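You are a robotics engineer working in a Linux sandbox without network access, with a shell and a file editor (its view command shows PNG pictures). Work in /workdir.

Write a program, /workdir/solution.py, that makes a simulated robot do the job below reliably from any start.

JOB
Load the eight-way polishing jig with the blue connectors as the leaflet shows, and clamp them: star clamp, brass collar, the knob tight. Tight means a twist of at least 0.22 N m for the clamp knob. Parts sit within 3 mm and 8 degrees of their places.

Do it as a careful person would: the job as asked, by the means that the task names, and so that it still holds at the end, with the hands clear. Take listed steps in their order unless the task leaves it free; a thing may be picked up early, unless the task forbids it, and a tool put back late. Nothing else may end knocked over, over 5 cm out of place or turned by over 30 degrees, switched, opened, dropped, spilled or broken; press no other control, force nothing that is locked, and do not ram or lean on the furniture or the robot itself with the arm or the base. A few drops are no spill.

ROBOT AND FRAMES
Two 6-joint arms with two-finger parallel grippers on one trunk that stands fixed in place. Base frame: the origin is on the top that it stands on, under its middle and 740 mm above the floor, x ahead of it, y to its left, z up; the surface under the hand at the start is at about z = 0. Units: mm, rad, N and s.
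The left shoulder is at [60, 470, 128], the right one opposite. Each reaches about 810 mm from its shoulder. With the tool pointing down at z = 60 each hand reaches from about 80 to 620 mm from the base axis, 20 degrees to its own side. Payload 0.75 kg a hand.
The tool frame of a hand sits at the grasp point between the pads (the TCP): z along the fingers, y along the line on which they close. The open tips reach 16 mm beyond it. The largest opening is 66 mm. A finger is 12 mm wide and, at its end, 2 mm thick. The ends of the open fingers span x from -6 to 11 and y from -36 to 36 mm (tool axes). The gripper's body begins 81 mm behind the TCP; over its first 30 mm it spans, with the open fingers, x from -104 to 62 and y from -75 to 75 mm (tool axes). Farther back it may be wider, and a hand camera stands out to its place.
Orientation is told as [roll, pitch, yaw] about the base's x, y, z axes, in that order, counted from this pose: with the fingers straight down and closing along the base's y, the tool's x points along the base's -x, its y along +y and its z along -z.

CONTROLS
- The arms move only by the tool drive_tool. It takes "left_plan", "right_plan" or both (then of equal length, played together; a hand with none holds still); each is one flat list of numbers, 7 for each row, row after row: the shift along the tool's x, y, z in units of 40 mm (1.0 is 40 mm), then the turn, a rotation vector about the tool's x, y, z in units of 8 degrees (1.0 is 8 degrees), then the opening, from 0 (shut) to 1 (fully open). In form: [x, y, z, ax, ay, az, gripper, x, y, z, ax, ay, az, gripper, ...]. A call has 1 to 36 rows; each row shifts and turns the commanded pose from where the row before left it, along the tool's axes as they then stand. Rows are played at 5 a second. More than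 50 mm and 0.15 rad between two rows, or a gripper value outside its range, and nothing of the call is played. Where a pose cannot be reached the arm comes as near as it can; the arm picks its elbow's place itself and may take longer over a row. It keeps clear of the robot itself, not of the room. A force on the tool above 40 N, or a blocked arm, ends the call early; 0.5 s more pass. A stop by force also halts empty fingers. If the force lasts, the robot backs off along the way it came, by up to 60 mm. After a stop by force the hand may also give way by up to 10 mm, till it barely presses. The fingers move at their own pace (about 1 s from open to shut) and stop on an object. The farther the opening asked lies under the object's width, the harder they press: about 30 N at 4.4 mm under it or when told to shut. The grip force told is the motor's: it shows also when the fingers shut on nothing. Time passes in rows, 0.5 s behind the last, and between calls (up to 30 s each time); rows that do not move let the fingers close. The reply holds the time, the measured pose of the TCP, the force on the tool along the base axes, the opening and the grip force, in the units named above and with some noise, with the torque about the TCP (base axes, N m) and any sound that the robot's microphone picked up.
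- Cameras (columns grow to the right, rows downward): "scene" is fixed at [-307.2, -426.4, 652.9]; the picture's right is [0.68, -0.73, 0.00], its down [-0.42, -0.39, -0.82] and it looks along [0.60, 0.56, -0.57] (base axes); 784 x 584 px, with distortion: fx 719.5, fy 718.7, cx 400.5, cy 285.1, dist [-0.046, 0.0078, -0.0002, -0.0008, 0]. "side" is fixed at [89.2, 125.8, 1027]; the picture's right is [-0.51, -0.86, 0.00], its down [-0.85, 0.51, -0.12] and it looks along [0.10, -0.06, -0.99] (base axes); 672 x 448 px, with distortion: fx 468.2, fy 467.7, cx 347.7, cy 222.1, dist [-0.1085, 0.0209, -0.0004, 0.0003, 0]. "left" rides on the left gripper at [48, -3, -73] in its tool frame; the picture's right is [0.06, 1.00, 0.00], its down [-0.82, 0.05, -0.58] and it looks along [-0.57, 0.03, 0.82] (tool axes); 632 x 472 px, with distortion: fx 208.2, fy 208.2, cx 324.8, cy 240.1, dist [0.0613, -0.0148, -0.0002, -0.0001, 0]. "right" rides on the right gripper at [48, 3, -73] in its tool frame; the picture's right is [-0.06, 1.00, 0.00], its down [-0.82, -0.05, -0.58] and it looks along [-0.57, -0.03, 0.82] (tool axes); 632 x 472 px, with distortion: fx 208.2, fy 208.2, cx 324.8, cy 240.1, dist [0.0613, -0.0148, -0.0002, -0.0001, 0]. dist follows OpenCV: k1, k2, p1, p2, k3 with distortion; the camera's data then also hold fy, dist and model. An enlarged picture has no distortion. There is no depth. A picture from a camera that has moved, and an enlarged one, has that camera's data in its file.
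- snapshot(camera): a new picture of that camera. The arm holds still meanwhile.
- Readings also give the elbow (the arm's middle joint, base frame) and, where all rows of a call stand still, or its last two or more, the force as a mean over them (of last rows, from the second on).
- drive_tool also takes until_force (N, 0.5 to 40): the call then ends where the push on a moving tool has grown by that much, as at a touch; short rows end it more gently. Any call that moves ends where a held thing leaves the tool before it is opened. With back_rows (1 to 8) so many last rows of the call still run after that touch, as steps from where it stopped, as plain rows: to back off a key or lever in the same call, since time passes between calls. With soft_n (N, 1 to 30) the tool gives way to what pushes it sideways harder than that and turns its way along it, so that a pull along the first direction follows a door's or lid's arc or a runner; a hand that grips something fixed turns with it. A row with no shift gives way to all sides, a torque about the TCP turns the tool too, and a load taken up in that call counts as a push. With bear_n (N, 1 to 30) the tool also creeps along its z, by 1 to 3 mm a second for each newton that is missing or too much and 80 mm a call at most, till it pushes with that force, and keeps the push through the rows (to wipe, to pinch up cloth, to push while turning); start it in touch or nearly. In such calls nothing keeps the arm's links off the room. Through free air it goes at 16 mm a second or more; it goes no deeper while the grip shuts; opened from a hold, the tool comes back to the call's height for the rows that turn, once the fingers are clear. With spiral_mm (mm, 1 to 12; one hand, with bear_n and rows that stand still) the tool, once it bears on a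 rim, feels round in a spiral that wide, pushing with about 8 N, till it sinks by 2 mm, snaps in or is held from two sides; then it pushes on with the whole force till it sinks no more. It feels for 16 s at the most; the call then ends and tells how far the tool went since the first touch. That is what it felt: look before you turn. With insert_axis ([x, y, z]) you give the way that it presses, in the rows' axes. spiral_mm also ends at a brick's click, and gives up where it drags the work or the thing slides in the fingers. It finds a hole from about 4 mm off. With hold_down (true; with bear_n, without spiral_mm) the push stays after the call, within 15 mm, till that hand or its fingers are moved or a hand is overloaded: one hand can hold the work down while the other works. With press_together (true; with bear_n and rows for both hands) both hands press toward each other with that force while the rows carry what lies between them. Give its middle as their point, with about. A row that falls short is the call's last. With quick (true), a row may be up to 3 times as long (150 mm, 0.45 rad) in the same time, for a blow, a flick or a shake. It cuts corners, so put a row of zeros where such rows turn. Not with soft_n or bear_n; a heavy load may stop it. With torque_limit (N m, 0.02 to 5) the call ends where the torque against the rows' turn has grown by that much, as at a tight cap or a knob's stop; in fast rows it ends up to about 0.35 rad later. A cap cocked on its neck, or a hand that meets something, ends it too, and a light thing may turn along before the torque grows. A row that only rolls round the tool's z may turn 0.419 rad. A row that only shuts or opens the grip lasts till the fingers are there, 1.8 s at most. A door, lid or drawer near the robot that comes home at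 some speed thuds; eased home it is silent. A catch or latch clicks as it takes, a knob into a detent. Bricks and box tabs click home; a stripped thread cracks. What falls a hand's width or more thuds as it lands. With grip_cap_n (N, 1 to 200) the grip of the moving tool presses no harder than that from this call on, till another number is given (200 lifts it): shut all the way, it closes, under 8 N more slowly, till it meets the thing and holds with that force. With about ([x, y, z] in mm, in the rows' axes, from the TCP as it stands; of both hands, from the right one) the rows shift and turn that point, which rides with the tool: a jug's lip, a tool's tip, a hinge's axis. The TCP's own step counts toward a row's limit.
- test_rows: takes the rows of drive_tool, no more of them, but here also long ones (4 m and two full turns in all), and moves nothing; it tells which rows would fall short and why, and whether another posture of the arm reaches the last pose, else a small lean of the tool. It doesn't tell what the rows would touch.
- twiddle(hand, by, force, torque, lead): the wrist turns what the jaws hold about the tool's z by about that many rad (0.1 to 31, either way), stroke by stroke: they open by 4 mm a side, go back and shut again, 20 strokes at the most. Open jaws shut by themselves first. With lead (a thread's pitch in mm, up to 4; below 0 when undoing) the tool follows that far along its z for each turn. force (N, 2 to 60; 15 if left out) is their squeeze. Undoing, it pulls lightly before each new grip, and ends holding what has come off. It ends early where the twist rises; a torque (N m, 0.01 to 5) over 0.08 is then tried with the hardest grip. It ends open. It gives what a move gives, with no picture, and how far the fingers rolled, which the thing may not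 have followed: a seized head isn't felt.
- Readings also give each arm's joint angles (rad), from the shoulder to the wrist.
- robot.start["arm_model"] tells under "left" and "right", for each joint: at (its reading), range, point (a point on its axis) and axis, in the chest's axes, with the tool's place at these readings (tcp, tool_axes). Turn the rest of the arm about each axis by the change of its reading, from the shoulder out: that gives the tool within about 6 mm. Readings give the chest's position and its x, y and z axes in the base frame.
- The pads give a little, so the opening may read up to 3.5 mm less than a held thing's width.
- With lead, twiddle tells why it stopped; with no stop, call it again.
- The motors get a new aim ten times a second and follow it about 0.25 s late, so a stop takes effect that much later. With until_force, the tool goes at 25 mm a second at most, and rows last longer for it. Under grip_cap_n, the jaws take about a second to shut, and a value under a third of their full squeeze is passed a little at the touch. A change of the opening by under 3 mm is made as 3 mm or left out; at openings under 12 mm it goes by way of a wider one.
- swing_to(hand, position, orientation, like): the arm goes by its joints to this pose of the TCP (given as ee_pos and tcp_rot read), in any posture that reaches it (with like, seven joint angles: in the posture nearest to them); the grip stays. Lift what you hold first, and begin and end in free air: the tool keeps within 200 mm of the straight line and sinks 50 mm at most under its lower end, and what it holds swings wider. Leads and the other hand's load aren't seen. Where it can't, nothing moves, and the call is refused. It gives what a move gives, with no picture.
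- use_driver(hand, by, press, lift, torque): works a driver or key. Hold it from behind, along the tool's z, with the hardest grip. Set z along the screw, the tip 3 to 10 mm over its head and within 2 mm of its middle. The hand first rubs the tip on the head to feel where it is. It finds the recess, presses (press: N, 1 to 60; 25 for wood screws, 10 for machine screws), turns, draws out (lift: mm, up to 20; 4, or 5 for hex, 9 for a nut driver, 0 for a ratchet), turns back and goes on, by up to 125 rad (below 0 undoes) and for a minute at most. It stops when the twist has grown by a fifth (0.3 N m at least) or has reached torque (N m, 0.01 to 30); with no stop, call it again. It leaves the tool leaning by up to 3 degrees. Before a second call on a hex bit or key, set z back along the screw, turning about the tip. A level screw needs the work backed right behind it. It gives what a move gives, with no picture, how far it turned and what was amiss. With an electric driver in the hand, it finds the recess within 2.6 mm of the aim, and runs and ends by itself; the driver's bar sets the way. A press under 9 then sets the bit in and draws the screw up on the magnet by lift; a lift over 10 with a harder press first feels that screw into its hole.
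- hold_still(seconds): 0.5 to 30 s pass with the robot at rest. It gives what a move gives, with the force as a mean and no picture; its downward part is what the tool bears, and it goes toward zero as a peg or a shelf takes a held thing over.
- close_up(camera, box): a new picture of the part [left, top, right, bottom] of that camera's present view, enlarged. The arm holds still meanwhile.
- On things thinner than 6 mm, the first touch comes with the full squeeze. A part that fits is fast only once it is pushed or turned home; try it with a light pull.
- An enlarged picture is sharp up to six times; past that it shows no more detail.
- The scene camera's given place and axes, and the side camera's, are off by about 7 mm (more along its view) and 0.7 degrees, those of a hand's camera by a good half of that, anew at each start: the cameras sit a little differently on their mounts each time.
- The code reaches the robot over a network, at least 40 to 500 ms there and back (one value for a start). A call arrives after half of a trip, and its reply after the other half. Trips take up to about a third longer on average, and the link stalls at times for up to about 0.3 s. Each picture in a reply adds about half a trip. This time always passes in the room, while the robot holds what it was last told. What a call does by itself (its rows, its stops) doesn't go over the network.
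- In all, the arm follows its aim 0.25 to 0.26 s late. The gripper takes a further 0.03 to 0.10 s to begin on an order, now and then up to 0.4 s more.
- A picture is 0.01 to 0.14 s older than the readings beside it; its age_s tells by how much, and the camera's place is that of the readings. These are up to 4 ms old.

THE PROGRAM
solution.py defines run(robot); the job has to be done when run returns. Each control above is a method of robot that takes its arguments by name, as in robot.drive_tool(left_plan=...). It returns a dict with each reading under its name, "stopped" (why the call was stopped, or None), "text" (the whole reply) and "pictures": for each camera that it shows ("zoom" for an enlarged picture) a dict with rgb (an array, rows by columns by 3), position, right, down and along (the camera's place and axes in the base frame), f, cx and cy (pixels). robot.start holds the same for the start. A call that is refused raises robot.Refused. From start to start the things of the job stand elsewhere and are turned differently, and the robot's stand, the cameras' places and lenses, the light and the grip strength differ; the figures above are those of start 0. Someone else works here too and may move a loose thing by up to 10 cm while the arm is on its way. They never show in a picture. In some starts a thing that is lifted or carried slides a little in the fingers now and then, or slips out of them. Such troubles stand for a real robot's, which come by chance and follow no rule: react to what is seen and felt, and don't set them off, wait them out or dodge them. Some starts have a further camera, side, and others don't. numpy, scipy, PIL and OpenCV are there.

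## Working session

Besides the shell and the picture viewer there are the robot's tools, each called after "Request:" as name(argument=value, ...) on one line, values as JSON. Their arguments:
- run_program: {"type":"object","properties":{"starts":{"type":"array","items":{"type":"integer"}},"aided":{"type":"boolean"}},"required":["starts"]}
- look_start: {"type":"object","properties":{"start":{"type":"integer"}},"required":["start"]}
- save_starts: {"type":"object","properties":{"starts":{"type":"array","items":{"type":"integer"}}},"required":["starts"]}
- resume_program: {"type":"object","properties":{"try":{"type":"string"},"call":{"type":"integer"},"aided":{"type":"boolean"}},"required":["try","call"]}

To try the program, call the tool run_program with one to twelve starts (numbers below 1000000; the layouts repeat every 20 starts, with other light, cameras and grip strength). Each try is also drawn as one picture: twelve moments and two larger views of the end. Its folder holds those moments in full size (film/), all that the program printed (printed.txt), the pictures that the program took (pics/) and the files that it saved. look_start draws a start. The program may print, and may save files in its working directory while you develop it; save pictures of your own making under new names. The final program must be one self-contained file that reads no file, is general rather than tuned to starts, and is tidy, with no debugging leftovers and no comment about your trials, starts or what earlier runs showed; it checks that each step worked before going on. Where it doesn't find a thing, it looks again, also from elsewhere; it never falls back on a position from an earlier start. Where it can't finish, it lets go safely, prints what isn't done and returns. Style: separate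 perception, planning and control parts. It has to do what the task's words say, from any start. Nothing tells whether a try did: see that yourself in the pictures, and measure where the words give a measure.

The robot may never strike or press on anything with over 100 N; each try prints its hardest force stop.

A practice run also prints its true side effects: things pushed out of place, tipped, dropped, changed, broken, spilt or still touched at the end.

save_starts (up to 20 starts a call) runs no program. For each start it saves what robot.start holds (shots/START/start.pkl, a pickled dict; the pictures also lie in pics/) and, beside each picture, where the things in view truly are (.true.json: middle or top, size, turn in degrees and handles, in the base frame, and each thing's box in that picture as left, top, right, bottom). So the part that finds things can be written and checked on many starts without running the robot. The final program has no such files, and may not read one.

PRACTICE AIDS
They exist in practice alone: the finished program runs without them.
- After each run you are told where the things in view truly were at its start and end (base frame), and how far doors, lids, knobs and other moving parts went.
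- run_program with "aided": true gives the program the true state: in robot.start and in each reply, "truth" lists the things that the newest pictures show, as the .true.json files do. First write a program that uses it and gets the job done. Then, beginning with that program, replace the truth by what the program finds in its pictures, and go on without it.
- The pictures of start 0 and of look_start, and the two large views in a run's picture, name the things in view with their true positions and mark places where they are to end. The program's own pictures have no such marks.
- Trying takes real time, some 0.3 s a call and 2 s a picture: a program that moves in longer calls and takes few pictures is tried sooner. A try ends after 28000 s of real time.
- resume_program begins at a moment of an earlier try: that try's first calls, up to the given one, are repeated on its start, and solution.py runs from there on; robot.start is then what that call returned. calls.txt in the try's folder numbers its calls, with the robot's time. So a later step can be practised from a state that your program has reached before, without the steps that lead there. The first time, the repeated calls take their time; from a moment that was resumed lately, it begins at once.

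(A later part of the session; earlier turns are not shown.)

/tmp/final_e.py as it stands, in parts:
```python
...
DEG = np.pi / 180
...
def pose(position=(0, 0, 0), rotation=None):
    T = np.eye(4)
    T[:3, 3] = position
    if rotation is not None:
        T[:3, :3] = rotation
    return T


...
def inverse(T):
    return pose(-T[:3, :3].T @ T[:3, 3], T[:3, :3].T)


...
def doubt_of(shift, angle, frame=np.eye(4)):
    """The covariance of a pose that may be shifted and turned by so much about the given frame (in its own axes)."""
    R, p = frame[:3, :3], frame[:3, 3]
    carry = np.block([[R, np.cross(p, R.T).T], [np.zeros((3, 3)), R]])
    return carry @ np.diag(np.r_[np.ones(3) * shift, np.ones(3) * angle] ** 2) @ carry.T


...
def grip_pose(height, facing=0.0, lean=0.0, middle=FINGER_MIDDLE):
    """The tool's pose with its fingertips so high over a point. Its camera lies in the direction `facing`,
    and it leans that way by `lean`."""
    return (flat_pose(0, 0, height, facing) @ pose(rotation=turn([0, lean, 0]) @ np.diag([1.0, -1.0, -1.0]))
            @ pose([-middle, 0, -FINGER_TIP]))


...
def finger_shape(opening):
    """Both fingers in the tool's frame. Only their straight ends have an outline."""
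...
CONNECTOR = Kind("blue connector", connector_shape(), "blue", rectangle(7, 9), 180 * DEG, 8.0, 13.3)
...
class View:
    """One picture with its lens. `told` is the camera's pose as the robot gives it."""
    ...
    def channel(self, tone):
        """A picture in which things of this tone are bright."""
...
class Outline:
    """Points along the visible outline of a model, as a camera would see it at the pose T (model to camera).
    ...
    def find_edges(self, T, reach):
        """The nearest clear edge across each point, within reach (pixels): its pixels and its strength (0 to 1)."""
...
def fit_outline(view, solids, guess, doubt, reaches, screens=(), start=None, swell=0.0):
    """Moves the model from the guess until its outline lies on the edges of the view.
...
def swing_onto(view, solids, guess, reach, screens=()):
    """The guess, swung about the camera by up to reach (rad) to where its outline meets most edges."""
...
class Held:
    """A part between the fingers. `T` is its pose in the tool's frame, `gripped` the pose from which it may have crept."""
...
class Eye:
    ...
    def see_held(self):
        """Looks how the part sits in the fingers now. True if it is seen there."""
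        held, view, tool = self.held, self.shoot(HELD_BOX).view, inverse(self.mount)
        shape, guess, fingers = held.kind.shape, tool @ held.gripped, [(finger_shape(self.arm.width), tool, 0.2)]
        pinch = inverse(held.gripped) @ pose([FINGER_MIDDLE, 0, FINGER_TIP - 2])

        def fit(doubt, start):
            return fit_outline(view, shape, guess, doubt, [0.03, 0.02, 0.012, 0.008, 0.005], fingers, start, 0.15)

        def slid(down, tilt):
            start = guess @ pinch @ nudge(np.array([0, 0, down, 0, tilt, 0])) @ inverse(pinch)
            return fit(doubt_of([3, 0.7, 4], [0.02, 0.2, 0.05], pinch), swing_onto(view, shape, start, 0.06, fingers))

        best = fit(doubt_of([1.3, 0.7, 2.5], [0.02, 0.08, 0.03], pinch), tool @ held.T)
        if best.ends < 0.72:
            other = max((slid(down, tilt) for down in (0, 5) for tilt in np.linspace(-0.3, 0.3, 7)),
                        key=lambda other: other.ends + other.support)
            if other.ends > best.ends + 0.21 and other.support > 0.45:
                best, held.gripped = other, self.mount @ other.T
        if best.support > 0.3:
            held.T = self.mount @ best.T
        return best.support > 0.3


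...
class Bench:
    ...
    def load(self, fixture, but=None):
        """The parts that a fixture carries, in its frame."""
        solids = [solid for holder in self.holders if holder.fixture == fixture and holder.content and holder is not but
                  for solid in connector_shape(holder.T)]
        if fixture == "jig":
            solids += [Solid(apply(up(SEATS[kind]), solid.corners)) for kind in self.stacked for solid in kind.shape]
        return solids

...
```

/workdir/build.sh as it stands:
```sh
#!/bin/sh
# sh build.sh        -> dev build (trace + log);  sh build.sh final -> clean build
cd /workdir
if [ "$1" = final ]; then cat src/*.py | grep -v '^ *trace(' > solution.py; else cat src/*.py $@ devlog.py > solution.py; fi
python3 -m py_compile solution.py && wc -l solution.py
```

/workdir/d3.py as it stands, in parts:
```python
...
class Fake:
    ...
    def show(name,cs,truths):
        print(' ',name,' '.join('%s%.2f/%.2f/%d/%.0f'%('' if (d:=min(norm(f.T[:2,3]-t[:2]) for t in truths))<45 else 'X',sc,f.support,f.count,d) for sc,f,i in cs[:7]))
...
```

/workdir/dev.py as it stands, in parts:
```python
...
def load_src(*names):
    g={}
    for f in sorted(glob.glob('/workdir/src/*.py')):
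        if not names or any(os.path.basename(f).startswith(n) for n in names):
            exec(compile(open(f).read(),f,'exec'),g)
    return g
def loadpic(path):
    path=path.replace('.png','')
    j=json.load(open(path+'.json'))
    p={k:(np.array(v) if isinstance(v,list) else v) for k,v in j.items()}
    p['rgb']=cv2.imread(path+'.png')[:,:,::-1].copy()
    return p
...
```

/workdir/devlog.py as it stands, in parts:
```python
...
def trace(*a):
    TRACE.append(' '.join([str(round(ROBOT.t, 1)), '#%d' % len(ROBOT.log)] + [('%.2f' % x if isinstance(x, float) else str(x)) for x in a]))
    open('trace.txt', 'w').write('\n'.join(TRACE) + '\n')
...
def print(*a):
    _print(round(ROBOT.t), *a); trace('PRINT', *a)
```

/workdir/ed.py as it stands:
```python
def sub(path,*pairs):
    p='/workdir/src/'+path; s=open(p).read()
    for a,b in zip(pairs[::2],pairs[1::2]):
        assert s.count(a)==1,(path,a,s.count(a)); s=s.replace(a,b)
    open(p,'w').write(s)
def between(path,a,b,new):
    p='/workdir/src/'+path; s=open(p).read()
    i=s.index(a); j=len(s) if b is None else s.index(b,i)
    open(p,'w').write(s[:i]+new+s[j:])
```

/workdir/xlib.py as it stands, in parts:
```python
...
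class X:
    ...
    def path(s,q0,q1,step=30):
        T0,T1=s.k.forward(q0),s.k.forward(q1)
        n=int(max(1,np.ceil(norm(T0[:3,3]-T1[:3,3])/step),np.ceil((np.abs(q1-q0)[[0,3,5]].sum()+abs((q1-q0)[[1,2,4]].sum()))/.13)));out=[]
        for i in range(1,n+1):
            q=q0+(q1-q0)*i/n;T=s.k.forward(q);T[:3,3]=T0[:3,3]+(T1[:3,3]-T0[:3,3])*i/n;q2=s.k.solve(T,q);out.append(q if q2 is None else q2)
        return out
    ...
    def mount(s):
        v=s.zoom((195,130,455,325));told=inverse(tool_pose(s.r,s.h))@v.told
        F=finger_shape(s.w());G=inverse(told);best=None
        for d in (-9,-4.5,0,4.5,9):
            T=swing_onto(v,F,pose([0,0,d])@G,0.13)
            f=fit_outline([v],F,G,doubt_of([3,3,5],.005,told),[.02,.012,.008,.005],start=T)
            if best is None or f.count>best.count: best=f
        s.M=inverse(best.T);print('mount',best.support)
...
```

View /tmp/m.png

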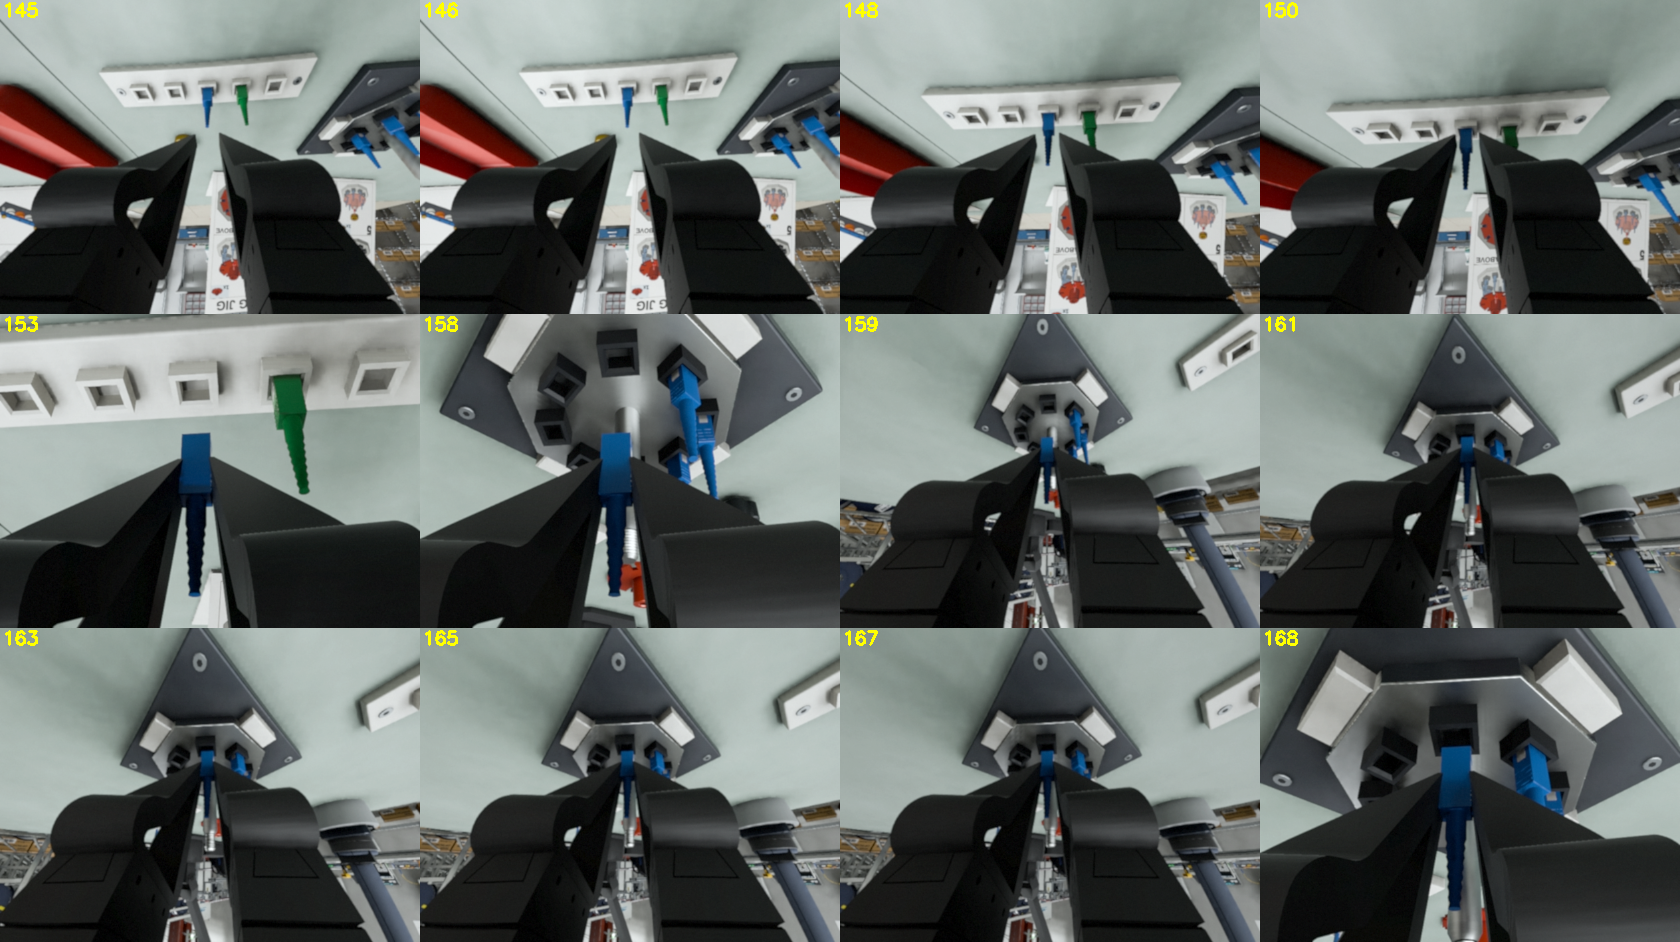

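```bash
cd /workdir && cat src/32_fit.py && cat > heldsup.py <<'E'
"""heldsup.py rundir... : support of the held-connector fit in final (log-less) runs"""
from dev import *
import sys
np.set_printoptions(linewidth=200,suppress=True,precision=2)
g=load_src(); g['trace']=lambda *a:None; globals().update(g)
def told(hand):
    s=1 if hand=='left' else -1
    R=np.array([[0.06*s,1,0],[-0.82,0.05*s,-0.58],[-0.57,0.03*s,0.82]]).T
    return pose([48,-3*s,-73],Rotation.from_matrix(R).as_matrix())
def series(d):
    files=[f for f in sorted(glob.glob(d+'/pics/*.png'),key=lambda f:int(os.path.basename(f).split('_')[0])) if not os.path.basename(f).startswith('000')]
    hand=None;out=[]
    for i,f in enumerate(files):
        if 'zoom' not in f: continue
        out.append((f,json.load(open(f[:-4]+'.json'))))
    return out
if __name__=='__main__':
    for f,j in series(sys.argv[1])[:14]: print(os.path.basename(f),{k:v for k,v in j.items() if k not in('right','down','along')})
E
python3 heldsup.py runs/043_start168 | cut -c1-260
```

```text
class Outline:
    """Points along the visible outline of a model, as a camera would see it at the pose T (model to camera).

    `screens` lists other (solids, pose, margin) that may hide it."""

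    def __init__(self, view, solids, T, screens=(), spacing=4.0):
        eye = inverse(T)[:3, 3]
        ends = [solid.outline(eye) if solid.tone else np.zeros((0, 2, 3)) for solid in solids]
        owner = np.repeat(np.arange(len(solids)), [len(e) for e in ends])
        ends = np.concatenate(ends)
        depth = np.maximum(apply(T, ends.mean(1))[:, 2], 20)
        along = ends[:, 1] - ends[:, 0]
        sight = ends.mean(1) - eye
        seen_length = np.linalg.norm(np.cross(along, sight), axis=1) / np.linalg.norm(sight, axis=1)
        counts = np.minimum(seen_length * view.focal[0] / depth / spacing + 0.7, 150).astype(int)
        edge = np.repeat(np.arange(len(ends)), counts)
        share = (np.arange(len(edge)) - np.repeat(np.cumsum(counts) - counts, counts) + 0.5) / counts[edge]
        points = ends[edge, 0] + along[edge] * share[:, None]
        in_camera = apply(T, points)
        keep = (in_camera[:, 2] > 15) & view.inside(view.project(in_camera), 5)
        points, edge = points[keep], edge[keep]
        owner = owner[edge]
        outward = np.cross(along[edge], points - eye)
        outward *= np.sign(((points - np.array([solid.middle for solid in solids])[owner]) * outward).sum(1))[:, None]
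        outward /= np.linalg.norm(outward, axis=1, keepdims=True) + 1e-12
        beside = eye + 3 * (points - eye + outward * (2 * depth[edge] / view.focal[0])[:, None])
        bodies = np.array([str(solid.body) for solid in solids])[owner]
        keep = np.ones(len(points), bool)
        for k, solid in enumerate(solids):
            keep &= ~(solid.hides(eye, points, -0.05) & (owner != k))
            if solid.body:
                keep &= ~(solid.hides(eye, beside) & (owner != k) & (bodies == solid.body))
        for others, other_pose, margin in screens:
            into = inverse(other_pose) @ T
            for solid in others:
                keep &= ~solid.hides(apply(into, eye), apply(into, points), margin)
        self.view, self.points, self.owner = view, points[keep], owner[keep]
        self.tones = np.array([str(solid.tone) for solid in solids])[self.owner]
        self.weights = np.array([solid.weight for solid in solids])[self.owner]
        self.pixels = view.project(apply(T, self.points))
        tangent = view.project(apply(T, self.points + 0.01 * along[edge[keep]])) - self.pixels
        normal = np.c_[-tangent[:, 1], tangent[:, 0]] / (np.linalg.norm(tangent, axis=1, keepdims=True) + 1e-12)
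        away = view.project(apply(T, self.points + 0.1 * outward[keep])) - self.pixels
        self.normals = normal * np.sign((away * normal).sum(1))[:, None]

    def find_edges(self, T, reach):
        """The nearest clear edge across each point, within reach (pixels): its pixels and its strength (0 to 1)."""
        pixels = self.view.project(apply(T, self.points))
        found, strength = pixels.copy(), np.zeros(len(pixels))
        steps = np.arange(-np.ceil(reach) - 1.5, np.ceil(reach) + 1.6, 0.5)
        offsets = steps[2:-2]
        for tone in set(self.tones):
            chosen = self.tones == tone
            normals = self.normals[chosen]
            lines = pixels[chosen, None] + steps[None, :, None] * normals[:, None]
            tangent = normals[:, None, ::-1] * [-1, 1]
            profile = sum(sample(self.view.channel(tone), lines + k * tangent) for k in (-1.3, 0, 1.3)) / 3
            fall = (profile[:, :-4] - profile[:, 4:]) / 2
            inner = fall[:, 1:-1]
            peaks = np.where((inner >= fall[:, :-2]) & (inner >= fall[:, 2:]) & (inner > 0), inner, 0)
            best = np.argmax(np.sqrt(peaks) * np.exp(-0.7 * (offsets[1:-1] / reach) ** 2), 1)
            row = np.arange(len(best))
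            a, b, c = fall[row, best], fall[row, best + 1], fall[row, best + 2]
            shift = np.clip(0.5 * (a - c) / np.minimum(a - 2 * b + c, -1e-6), -1, 1)
            found[chosen] += (offsets[best + 1] + 0.5 * shift)[:, None] * normals
            strength[chosen] = np.clip((peaks[row, best] - 2.0) / 5.0, 0, 1)
        return found, strength

    def best_shift(self, reach):
        """The shift of the whole outline in the picture (pixels) at which it meets most edges."""
        step = max(1.0, reach / 22)
        grid = np.arange(-reach, reach + 0.1, step)
        shifts = np.stack(np.meshgrid(grid, grid), -1).reshape(-1, 2)
        score = np.zeros(len(shifts))
        thinned = np.arange(len(self.points)) % (1 + len(self.points) // 300) == 0
        for tone in set(self.tones[thinned]):
            chosen = thinned & (self.tones == tone)
            image = cv2.GaussianBlur(self.view.channel(tone), (0, 0), 1.2 * step)
            slope = np.dstack([cv2.Sobel(image, cv2.CV_32F, 1, 0), cv2.Sobel(image, cv2.CV_32F, 0, 1)]) * step / 8
            fall = -(sample(slope, self.pixels[chosen, None] + shifts[None]) * self.normals[chosen, None]).sum(-1)
            score += np.clip(fall, -1.5, 5).sum(0)
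        return shifts[np.argmax(score)]


class Fit:
    """A model's pose in the camera; `support` is the share of its outline that lies on edges, `count` the number
    of such points, `ends` the same share for its upper and its lower end in the picture."""

    def __init__(self, T, support=0.0, count=0, ends=0.0, covariance=None):
        self.T, self.support, self.count, self.ends, self.covariance = T, support, count, ends, covariance


def fit_outline(view, solids, guess, doubt, reaches, screens=(), start=None, swell=0.0):
    """Moves the model from the guess until its outline lies on the edges of the view.

    doubt is the guess's covariance in the model's frame; reaches are the search widths (rad), round by round;
    swell is by how many pixels the whole outline may show too wide or too narrow."""
    scale = np.linalg.cholesky(doubt)
    x = np.zeros(7)
    if start is not None:
        x[:6] = np.linalg.solve(scale, six_of(inverse(guess) @ start))

    def placed(x):
        return guess @ nudge(scale @ x[:6])

    for reach in reaches:
        outline = Outline(view, solids, placed(x), screens)
        if len(outline.points) < 12:
            return Fit(guess)
        width = max(reach * view.focal[0], 2.0)
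        edges, strength = outline.find_edges(placed(x), width)
        noise = max(width / 5, 0.3 + view.focal[0] / 3000)

        def misses(x):
            pixels = view.project(apply(placed(x), outline.points))
            return (((pixels - edges) * outline.normals).sum(1) + swell * x[6]) / noise

        miss = misses(x)
        J = np.column_stack([(misses(x + 1e-3 * unit) - miss) / 1e-3 for unit in np.eye(7)])
        for _ in range(8):
            trust = 0.3 * strength * outline.weights / (1 + miss ** 2 / 2) ** 2
            H = (J.T * trust) @ J + np.eye(7)
            x = x - np.linalg.solve(H, (J.T * trust) @ miss + x)
            miss = misses(x)
    on_edge = (np.abs(miss) < 2) & (strength > 0.2)
    ends = [on_edge[end].sum() / max(end.sum(), 1) for end in (outline.normals[:, 1] < -0.6, outline.normals[:, 1] > 0.6)]
    return Fit(placed(x), on_edge.mean(), int(on_edge.sum()), np.mean(ends), scale @ np.linalg.inv(H)[:6, :6] @ scale.T)


def swing_onto(view, solids, guess, reach, screens=()):
    """The guess, swung about the camera by up to reach (rad) to where its outline meets most edges."""
    outline = Outline(view, solids, guess, screens)
    if len(outline.points) < 8:
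        return guess
    middle = outline.pixels.mean(0)
    before, after = view.rays([middle, middle + outline.best_shift(reach * view.focal[0])])
    return pose(rotation=turn(np.cross(before, after) / norm(before) / norm(after))) @ guess
004_zoom.png {'position': [243.6, -218.4, 348.7], 'f': 511.0, 'cx': 315.3, 'cy': 265.9, 'age_s': 0.037}
017_zoom.png {'position': [84.8, 260.1, 374.0], 'f': 511.0, 'cx': 315.3, 'cy': 265.9, 'age_s': 0.045}
020_zoom.png {'position': [169.9, 259.2, 374.5], 'f': 511.0, 'cx': 315.3, 'cy': 265.9, 'age_s': 0.039}
068_zoom.png {'position': [167.4, -90.7, 119.3], 'f': 512.3, 'cx': 327.0, 'cy': 313.4, 'age_s': 0.046}
071_zoom.png {'position': [193.8, 56.7, 150.6], 'f': 512.3, 'cx': 327.0, 'cy': 313.4, 'age_s': 0.027}
077_zoom.png {'position': [198.4, 57.4, 120.2], 'f': 512.3, 'cx': 327.0, 'cy': 313.4, 'age_s': 0.045}
092_zoom.png {'position': [197.2, 55.5, 150.7], 'f': 509.5, 'cx': 350.1, 'cy': 422.2, 'age_s': 0.039}
115_zoom.png {'position': [181.2, -189.6, 129.6], 'f': 512.3, 'cx': 327.0, 'cy': 313.4, 'age_s': 0.018}
117_zoom.png {'position': [233.2, -12.3, 161.2], 'f': 512.3, 'cx': 327.0, 'cy': 313.4, 'age_s': 0.049}
124_zoom.png {'position': [234.1, -14.2, 130.2], 'f': 512.3, 'cx': 327.0, 'cy': 313.4, 'age_s': 0.034}
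134_zoom.png {'position': [233.9, -14.3, 161.4], 'f': 527.1, 'cx': 343.0, 'cy': 399.9, 'age_s': 0.043}
148_zoom.png {'position': [180.5, -221.0, 132.0], 'f': 512.3, 'cx': 327.0, 'cy': 313.4, 'age_s': 0.047}
150_zoom.png {'position': [300.9, -46.5, 162.1], 'f': 512.3, 'cx': 327.0, 'cy': 313.4, 'age_s': 0.042}
159_zoom.png {'position': [300.9, -45.7, 128.6], 'f': 512.3, 'cx': 327.0, 'cy': 313.4, 'age_s': 0.04}
```

```bash
cd /workdir && cat >> heldsup.py <<'E'
E
cat > held168.py <<'E'
from heldsup import *
d='runs/043_start168/pics/'
view=View(loadpic(d+'004_zoom')); t=told('right'); fingers=finger_shape(66)
fits=[fit_outline(view,fingers,inverse(t),doubt_of([3,3,5],0.02,t),[0.02,0.012,0.008,0.005],start=swing_onto(view,fingers,pose([0,0,depth])@inverse(t),0.13)) for depth in (-9,-4.5,0,4.5,9)]
b=max(fits,key=lambda f:f.count); mount=inverse(b.T); print('mount',b.support,mount[:3,3])
class A: width=7.9
class E(Eye):
    def __init__(s,f,T): s.arm=A; s.mount=mount; s.f=f; s.held=Held(CONNECTOR,T)
    def shoot(s,box): 
        class S: view=View(loadpic(d+s.f))
        return S
g['trace']=lambda *a:print('   ',*[('%.2f'%x if isinstance(x,float) else x) for x in a])
for f in ('177_zoom','183_zoom','194_zoom'):
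    for lean in (0,12,24):
        for dx,dz in ((0,0),(2,0),(-2,0),(0,2.5),(0,-2.5)):
            if (dx or dz) and f!='177_zoom': continue
            print(f,lean,dx,dz,end=''); e=E(f,inverse(grip_pose(CONNECTOR.grip,0,lean*DEG))@pose([dx,0,dz])); e.see_held()
E
python3 held168.py
```

```text
mount 0.9574468085106383 [ 50.27  10.06 -77.85]
177_zoom 0 0 0    held blue connector 0.25 19 [ 1.53  0.6  -1.44  0.02 -0.03  0.  ]
      slid 0.67 0.19 [ 1.61  0.86 -5.82  0.03  0.21 -0.01]
177_zoom 0 2 0    held blue connector 0.31 30 [ 1.97  0.44 -0.41  0.01 -0.12 -0.01]
      slid 0.69 0.64 [ 1.1   0.65 -2.32  0.01 -0.01 -0.  ]
177_zoom 0 -2 0    held blue connector 0.18 14 [-0.47 -0.07  0.81 -0.    0.    0.  ]
      slid 0.71 0.19 [ 4.78  0.7  -3.24  0.01 -0.02 -0.  ]
177_zoom 0 0 2.5    held blue connector 0.20 17 [-0.37 -0.26  0.74  0.   -0.03  0.  ]
      slid 0.81 0.19 [ 4.61  0.45 -3.28  0.01 -0.46 -0.01]
177_zoom 0 0 -2.5    held blue connector 0.34 30 [ 3.19  0.64 -0.23  0.02 -0.16 -0.01]
      slid 0.71 0.71 [ 2.67  0.72 -1.03  0.01 -0.02 -0.  ]
177_zoom 12 0 0    held blue connector 0.31 30 [ 0.28  0.58 -2.54  0.01 -0.03 -0.01]
      slid 0.81 0.50 [ 1.82  0.32 -0.93  0.01 -0.23 -0.  ]
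177_zoom 12 2 0    held blue connector 0.30 27 [-1.47  0.52 -1.84  0.01  0.06 -0.  ]
      slid 0.71 0.64 [-2.37  0.66 -2.89  0.01  0.2  -0.  ]
177_zoom 12 -2 0    held blue connector 0.25 23 [-0.07  0.76  0.38  0.01  0.02  0.  ]
      slid 0.81 0.25 [ 3.31  0.51 -1.98  0.01 -0.28 -0.01]
177_zoom 12 0 2.5    held blue connector 0.25 27 [ 0.98  0.2  -0.48  0.01 -0.07  0.01]
      slid 0.81 0.36 [ 2.05  0.23 -2.98  0.01 -0.21 -0.  ]
177_zoom 12 0 -2.5    held blue connector 0.36 32 [-0.83  0.71 -1.62  0.02  0.03 -0.01]
      slid 0.81 0.67 [ 1.69  0.36  1.31  0.01 -0.24 -0.01]
177_zoom 24 0 0    held blue connector 0.32 35 [-0.75  0.2  -0.49  0.01  0.   -0.  ]
177_zoom 24 2 0    held blue connector 0.27 31 [-1.92  0.4   0.51  0.02  0.04 -0.01]
177_zoom 24 -2 0    held blue connector 0.41 43 [ 0.36  0.44 -1.59  0.01 -0.05 -0.01]
177_zoom 24 0 2.5    held blue connector 0.33 39 [ 0.9  -0.09 -1.47  0.   -0.05 -0.  ]
      slid 0.81 0.64 [-1.66  0.43 -4.12  0.01 -0.05 -0.01]
177_zoom 24 0 -2.5    held blue connector 0.31 34 [-0.7   0.19  2.08  0.01  0.01 -0.  ]
183_zoom 0 0 0    held blue connector 0.49 49 [ 2.78  0.81 -0.03  0.04 -0.18  0.01]
      slid 0.57 0.14 [ 4.02  0.85 -2.    0.03 -0.28  0.  ]
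183_zoom 12 0 0    held blue connector 0.61 65 [ 1.45  0.72 -1.59  0.02 -0.12 -0.  ]
      slid 0.81 0.52 [ 1.63  0.77 -2.04  0.01 -0.29 -0.01]
183_zoom 24 0 0    held blue connector 0.52 57 [-0.11  0.32 -0.17  0.01  0.01  0.01]
194_zoom 0 0 0    held blue connector 0.44 39 [ 2.16  0.75 -0.58  0.04 -0.09  0.01]
      slid 0.71 0.00 [ 4.37  0.23 -0.66  0.03 -0.15 -0.  ]
194_zoom 12 0 0    held blue connector 0.51 56 [ 2.27  0.25 -0.41  0.02 -0.1   0.01]
      slid 0.81 0.56 [ 2.25  0.45 -1.18  0.   -0.26  0.  ]
194_zoom 24 0 0    held blue connector 0.52 58 [-0.15  0.23 -0.49  0.   -0.01  0.01]
```

```bash
cd /workdir && cat >> held168.py <<'E'
ims=[]
for f in ('177_zoom','183_zoom','194_zoom'):
    e=E(f,inverse(grip_pose(CONNECTOR.grip,0,24*DEG))); e.see_held(); view=View(loadpic(d+f)); T=inverse(mount)@e.held.T
    o=Outline(view,CONNECTOR.shape,T,[(finger_shape(7.9),inverse(mount),0.2)])
    ed,st=o.find_edges(T,2.6); m=((ed-o.pixels)*o.normals).sum(1)
    for k,im in enumerate((view.rgb[:,:,::-1],np.repeat(np.clip(view.channel('blue')*0.7+40,0,255)[...,None],3,2))):
        im=cv2.resize(np.ascontiguousarray(im).astype(np.uint8),None,fx=3,fy=3,interpolation=cv2.INTER_CUBIC)
        for p,s_,mm in zip(o.pixels,st,m): cv2.circle(im,tuple(np.round((p+.5)*3).astype(int)),2,(0,255,0) if s_>.2 and abs(mm)<1.05 else (0,0,255) if s_>.2 else (0,255,255),-1)
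        ims.append(im[480:1340,760:1020])
    print(f,np.round(m[st>.2],1))
cv2.imwrite('/tmp/m.png',np.hstack(ims))
E
python3 held168.py | tail -16 | cut -c1-200
```

```text
194_zoom 0 0 0    held blue connector 0.44 39 [ 2.16  0.75 -0.58  0.04 -0.09  0.01]
      slid 0.71 0.00 [ 4.37  0.23 -0.66  0.03 -0.15 -0.  ]
194_zoom 12 0 0    held blue connector 0.51 56 [ 2.27  0.25 -0.41  0.02 -0.1   0.01]
      slid 0.81 0.56 [ 2.25  0.45 -1.18  0.   -0.26  0.  ]
194_zoom 24 0 0    held blue connector 0.52 58 [-0.15  0.23 -0.49  0.   -0.01  0.01]
    held blue connector 0.32 35 [-0.75  0.2  -0.49  0.01  0.   -0.  ]
177_zoom [ 1.8  1.6 -0.3 -0.   0.   0.  -0.3 -0.3 -0.1  0.  -0.   2.9  1.7  1.6  1.   2.3 -0.  -0.1 -0.2 -0.  -0.  -0.1  0.   0.1  0.1 -0.1  0.  -1.  -1.3 -1.2 -1.4 -1.7 -2.8 -3.  -3.  -3.  -0.1  0.1 
 -0.5  0.1 -1.1 -1.4 -0.6 -0.1 -1.3 -1.2 -0.3 -0.9 -2.7  0.3 -0.1 -1.9 -0.8 -0.1  0.1]
    held blue connector 0.52 57 [-0.11  0.32 -0.17  0.01  0.01  0.01]
183_zoom [ 0.1  0.1  0.4  0.5  0.2 -0.  -0.   0.1  0.3  0.  -0.1  1.4  0.4  1.8  1.1 -0.7 -0.6 -0.1  0.2  0.4  0.  -0.1  0.   0.  -0.   0.   0.3  0.4  0.6  1.3  1.2  1.4 -1.7 -1.7  1.3  0.1 -1.9 -2.  
 -2.8 -2.2 -1.9 -2.6 -2.5 -2.6 -2.  -2.5 -3.  -2.1 -1.8 -2.6 -2.6 -1.8 -2.1 -2.8 -2.1 -1.3 -1.6 -1.6 -1.9 -2.5 -3.  -3.2  2.9 -0.4  0.3 -0.9 -0.5  0.3  1.  -0.2 -0.   1.   0.6 -0.2  0.5  0.7 -0.7
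 -0.8  0.3  0.2 -1.1 -0.7  0.1 -0.1 -0.3 -0.  -0.2 -0.6 -0.3 -0.1 -1.1 -0.8 -0.8 -0.9 -1.3 -1.4 -1.9  0.  -0.  -0.2]
    held blue connector 0.52 58 [-0.15  0.23 -0.49  0.   -0.01  0.01]
194_zoom [ 0.9 -0.2 -0.   0.1  0.2  0.  -0.1  0.4  0.9  0.9  0.7  1.1  2.3  2.   0.  -0.  -0.2 -0.3 -0.1 -0.1 -0.   0.3  0.  -0.  -0.   1.1  1.1  1.1  0.2  0.   0.1 -2.1 -1.9 -2.  -1.9 -0.3 -0.4 -2.3 
 -1.1 -1.8 -2.9 -1.6 -0.7 -1.8 -3.1 -1.4 -1.  -2.4 -2.3 -1.  -1.2 -2.  -1.3 -0.8 -0.7 -0.2  0.2 -0.1 -1.  -0.6  0.3  0.2  0.  -0.1 -0.1 -1.  -1.4  0.3  0.1 -0.1 -0.9 -0.5 -0.1 -0.9 -1.4 -0.3 -0.5
 -2.1 -2.   1.1  3.2  2.4  0.1  1.9 -3.1 -1.9 -1.7 -1.2 -0.7 -2.  -1.7 -1.2 -1.1 -1.8 -1.5 -1.5 -2.  -2.5 -2.7 -0.  -0.2  0.1]
```

View /tmp/m.png

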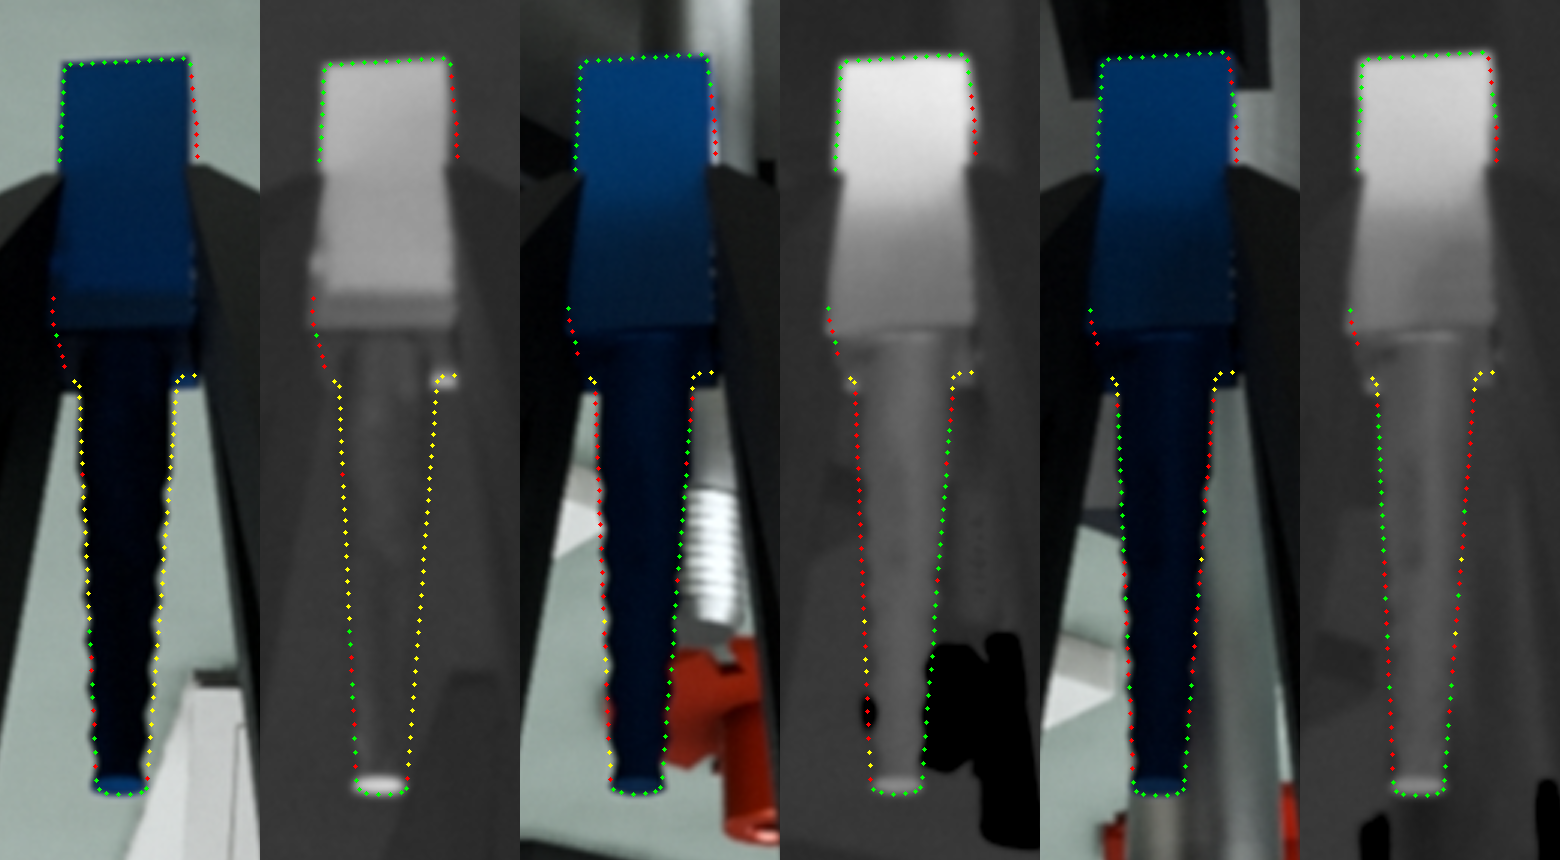

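```bash
cd /workdir; python3 - <<'E'
import glob,re,numpy as np
np.set_printoptions(linewidth=200,suppress=True,precision=2)
S={}
for f in glob.glob('runs/0[234]*/trace.txt'):
    if int(f[5:8])<27: continue
    for l in open(f):
        m=re.match(r'\S+ #\d+ (stands|held blue connector|held star clamp|held brass collar|held clamp knob|sits star clamp|sits brass collar|sits clamp knob|loose star clamp \w+|loose brass collar \w+|loose clamp knob \w+|sight jig|sight rack \d) (\d\.\d\d) (\d+)(.*)',l)
        if m: S.setdefault(re.sub(r' \d$','',m[1]),[]).append((float(m[2]),f[5:-10],m[4].split()[-1]))
for k,v in S.items():
    a=np.sort([x[0] for x in v]); print(k.ljust(26),len(a),'low',a[:8],'p5 %.2f med %.2f'%(np.percentile(a,5),np.median(a)))
print(sorted(S['stands'])[:6], {x[2] for x in S['stands']}, sum(x[2]!='blue' for x in S['stands']))
E
```

```text
sight jig                  3061 low [0. 0. 0. 0. 0. 0. 0. 0.] p5 0.64 med 0.84
sight rack                 1229 low [0.46 0.52 0.54 0.54 0.54 0.55 0.55 0.55] p5 0.65 med 0.84
held blue connector        729 low [0.43 0.43 0.45 0.46 0.46 0.48 0.48 0.48] p5 0.56 med 0.77
stands                     238 low [0.6  0.61 0.63 0.64 0.64 0.65 0.65 0.65] p5 0.67 med 0.76
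loose star clamp True      37 low [0.93 0.94 0.94 0.95 0.95 0.95 0.95 0.95] p5 0.94 med 0.99
loose star clamp False     91 low [0.   0.75 0.78 0.79 0.83 0.84 0.84 0.84] p5 0.83 med 0.90
held star clamp            101 low [0.1  0.11 0.68 0.69 0.7  0.73 0.75 0.75] p5 0.73 med 0.89
sits star clamp            30 low [0.7  0.7  0.75 0.78 0.78 0.78 0.79 0.79] p5 0.72 med 0.85
loose brass collar True    53 low [0.81 0.86 0.86 0.87 0.87 0.87 0.87 0.87] p5 0.87 med 0.93
loose brass collar False   177 low [0.   0.   0.   0.1  0.52 0.54 0.54 0.54] p5 0.61 med 0.82
held brass collar          124 low [0.51 0.57 0.58 0.59 0.6  0.61 0.62 0.62] p5 0.62 med 0.77
sits brass collar          30 low [0.64 0.76 0.78 0.78 0.79 0.8  0.8  0.81] p5 0.77 med 0.84
loose clamp knob True      52 low [0.29 0.29 0.3  0.3  0.31 0.72 0.74 0.76] p5 0.30 med 0.82
loose clamp knob False     141 low [0.   0.   0.5  0.51 0.59 0.59 0.62 0.65] p5 0.65 med 0.89
held clamp knob            129 low [0.23 0.4  0.41 0.41 0.42 0.42 0.43 0.44] p5 0.43 med 0.60
sits clamp knob            33 low [0.23 0.28 0.28 0.33 0.7  0.74 0.74 0.75] p5 0.28 med 0.80
[(0.6, '034_start141', 'blue'), (0.61, '032_start131', 'blue'), (0.63, '027_start77', 'blue'), (0.64, '030_start101', 'blue'), (0.64, '034_start131', 'blue'), (0.65, '028_start85', 'blue')] {'blue'} 0
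```

```bash
cd /workdir; cmp solution.py /tmp/final_e.py && echo "solution = E"; for p in "sight jig 0\.[0-4]" "held clamp knob 0\.[0-3]" "loose clamp knob True 0\.[0-6]"; do echo "== $p"; grep -c -E "$p" runs/02[7-9]*/trace.txt runs/03*/trace.txt runs/04*/trace.txt | grep -v ":0"; done; grep -B4 -A4 -E "held clamp knob 0\.[0-3]" runs/0[34]*/trace.txt runs/02[7-9]*/trace.txt | cut -c6-170 | head -24
```

```text
solution = E
== sight jig 0\.[0-4]
runs/027_start63/trace.txt:1
runs/027_start72/trace.txt:2
runs/027_start77/trace.txt:1
runs/028_start84/trace.txt:1
runs/028_start99/trace.txt:2
runs/030_start101/trace.txt:5
runs/032_start131/trace.txt:30
runs/034_start131/trace.txt:1
runs/038_start143/trace.txt:2
runs/038_start159/trace.txt:2
== held clamp knob 0\.[0-3]
runs/040_start143/trace.txt:1
== loose clamp knob True 0\.[0-6]
runs/030_start110/trace.txt:5
040_start143/trace.txt-905.0 #135 align [0.67 0.31 0.56] [-0.44  0.27 -0.39]
040_start143/trace.txt-909.6 #137 sight jig 0.93 244 [ 0.38  0.24 -0.12]
040_start143/trace.txt-909.6 #137 align [-0.48 -0.08 -0.68] [-0.6  -0.08 -0.44]
040_start143/trace.txt-914.2 #140 PRINT HOOK dropped clamp knob [('clamp knob', [255.0, 100.0, 109.0], 0)]
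040_start143/trace.txt:914.2 #141 held clamp knob 0.23 41 [-0.37  0.18  4.2   0.05 -0.09 -0.  ]
040_start143/trace.txt-914.2 #141   slid 0.59 0.24 [-0.17 -0.29 -9.99 -0.   -0.01  0.01]
040_start143/trace.txt-914.2 #142 held clamp knob 0.57 86 [-0.03 -0.05 -0.04 -0.    0.    0.  ]
040_start143/trace.txt-914.2 #142   slid 0.59 0.59 [-0.03 -0.06 -0.04 -0.    0.    0.  ]
040_start143/trace.txt-921.7 #144 sight jig 0.92 244 [0.06 0.09 0.1 ]
```

```bash
cd /workdir && grep -h -B2 -A2 -E "sight jig 0\.[0-4]" runs/038_start143/trace.txt runs/038_start159/trace.txt runs/028_start99/trace.txt runs/027_start72/trace.txt | cut -c1-120 | head -48
```

```text
40.6 #20 candidates jig [(0.87, [246.0, 75.0]), (0.81, [252.0, 75.0]), (0.72, [231.0, 86.0]), (0.17, [273.0, -373.0])]
40.6 #20 sight jig 0.91 285 [-0.12  0.4  13.75]
40.6 #20 sight jig 0.00 0 [0. 0. 0.]
40.6 #20 sight jig 0.81 176 [-28.04 -25.5  -11.68]
40.6 #20 sight jig 0.82 200 [-2.34  2.14 -2.29]
--
40.6 #20 sight jig 0.92 154 [-1.97 -3.59  1.46]
40.6 #20 sight jig 0.93 292 [ 0.66 -0.64 -1.76]
40.6 #20 sight jig 0.00 0 [0. 0. 0.]
40.6 #20 candidates rack [(0.86, [191.0, -113.0]), (0.83, [185.0, 317.0]), (0.71, [189.0, -114.0]), (0.69, [185.0, 317.0
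40.6 #20 sight rack 1 0.98 57 [0.01 0.04 1.04]
--
36.3 #21 candidates jig [(0.87, [241.0, 50.0]), (0.81, [243.0, 43.0]), (0.81, [224.0, 55.0]), (0.65, [224.0, 57.0])]
36.3 #21 sight jig 0.88 252 [-0.06  0.21 -0.91]
36.3 #21 sight jig 0.02 2 [21.84  8.5   7.87]
36.3 #21 sight jig 0.82 182 [-35.28  -1.21   9.3 ]
36.3 #21 sight jig 0.83 238 [-1.58  2.69 -0.73]
--
36.3 #21 sight jig 0.86 124 [-2.93  0.49 -2.35]
36.3 #21 sight jig 0.93 250 [2.33 1.32 0.11]
36.3 #21 sight jig 0.00 0 [0. 0. 0.]
36.3 #21 candidates rack [(0.9, [193.0, -165.0]), (0.89, [193.0, 265.0]), (0.74, [195.0, 264.0]), (0.7, [190.0, -159.0])
36.3 #21 sight rack 1 0.99 66 [-0.01  0.02  0.37]
--
36.2 #21 candidates jig [(0.83, [226.0, 54.0]), (0.77, [240.0, 50.0]), (0.68, [244.0, 43.0]), (0.43, [225.0, 55.0])]
36.2 #21 sight jig 0.87 244 [-0.02 -0.12  3.78]
36.2 #21 sight jig 0.00 0 [0. 0. 0.]
36.2 #21 sight jig 0.90 202 [-1.27 -5.96  0.66]
36.2 #21 sight jig 0.82 165 [0.75 1.74 1.02]
--
36.2 #21 sight jig 0.84 244 [ 1.52 -0.66  1.15]
36.2 #21 sight jig 0.85 226 [ 3.85 -0.59  1.15]
36.2 #21 sight jig 0.00 0 [0. 0. 0.]
36.2 #21 candidates rack [(0.87, [192.0, -167.0]), (0.85, [194.0, 264.0]), (0.72, [193.0, -167.0]), (0.63, [191.0, -160.
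36.2 #21 sight rack 1 0.97 64 [-0.18  0.01  2.37]
--
34.2 #20 candidates jig [(0.86, [239.0, 9.0]), (0.82, [242.0, 12.0]), (0.78, [253.0, 2.0]), (0.71, [252.0, 6.0])]
34.2 #20 sight jig 0.86 245 [-0.04 -0.28  5.72]
34.2 #20 sight jig 0.00 0 [0. 0. 0.]
34.2 #20 sight jig 0.89 237 [-0.5  -0.27  1.33]
34.2 #20 sight jig 0.82 122 [-1.52 -0.74 -1.4 ]
--
34.2 #20 sight jig 0.84 222 [ 0.48  4.04 -1.21]
34.2 #20 sight jig 0.84 223 [ 0.65  0.74 -0.84]
34.2 #20 sight jig 0.00 0 [0. 0. 0.]
34.2 #20 candidates rack [(0.91, [192.0, 212.0]), (0.89, [191.0, -219.0]), (0.7, [191.0, 212.0]), (0.64, [191.0, 212.0])
34.2 #20 sight rack 1 0.98 62 [ 0.03 -0.03 -0.04]
```

```bash
cd /workdir && python3 - <<'E'
from ed import *
sub('36_eye.py','''        """Looks how the part sits in the fingers now. True if it is seen there."""
''','''        """Looks how the part sits in the fingers now. True if it is seen there; in the shade only its ends may show."""
''','''        if best.support > 0.3:
            held.T = self.mount @ best.T
        return best.support > 0.3
''','''        seen = best.support > 0.3 or best.ends > 0.72
        if seen:
            held.T = self.mount @ best.T
        return seen
''')
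E
python3 - <<'E'
import re
s=open('/workdir/held168.py').read().split('ims=[]')[0].replace("e.see_held()\n","print('   seen',e.see_held())\n").replace("(0,12,24)","(24,)")
open('/workdir/held168b.py','w').write(s)
E
python3 held168b.py | grep -v slid | cut -c1-90; sh build.sh final && cp solution.py /tmp/final_f.py && diff /tmp/final_e.py /tmp/final_f.py; grep -c "trace\|HOOK\|pickle" solution.py
```

```text
mount 0.9574468085106383 [ 50.27  10.06 -77.85]
177_zoom 24 0 0    held blue connector 0.32 35 [-0.75  0.2  -0.49  0.01  0.   -0.  ]
   seen True
177_zoom 24 2 0    held blue connector 0.27 31 [-1.92  0.4   0.51  0.02  0.04 -0.01]
   seen True
177_zoom 24 -2 0    held blue connector 0.41 43 [ 0.36  0.44 -1.59  0.01 -0.05 -0.01]
   seen True
177_zoom 24 0 2.5    held blue connector 0.33 39 [ 0.9  -0.09 -1.47  0.   -0.05 -0.  ]
   seen True
177_zoom 24 0 -2.5    held blue connector 0.31 34 [-0.7   0.19  2.08  0.01  0.01 -0.  ]
   seen True
183_zoom 24 0 0    held blue connector 0.52 57 [-0.11  0.32 -0.17  0.01  0.01  0.01]
   seen True
194_zoom 24 0 0    held blue connector 0.52 58 [-0.15  0.23 -0.49  0.   -0.01  0.01]
   seen True
1896 solution.py
707c707
<         """Looks how the part sits in the fingers now. True if it is seen there."""
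---
>         """Looks how the part sits in the fingers now. True if it is seen there; in the shade only its ends may show."""
725c725,726
<         if best.support > 0.3:
---
>         seen = best.support > 0.3 or best.ends > 0.72
>         if seen:
727c728
<         return best.support > 0.3
---
>         return seen
0
```

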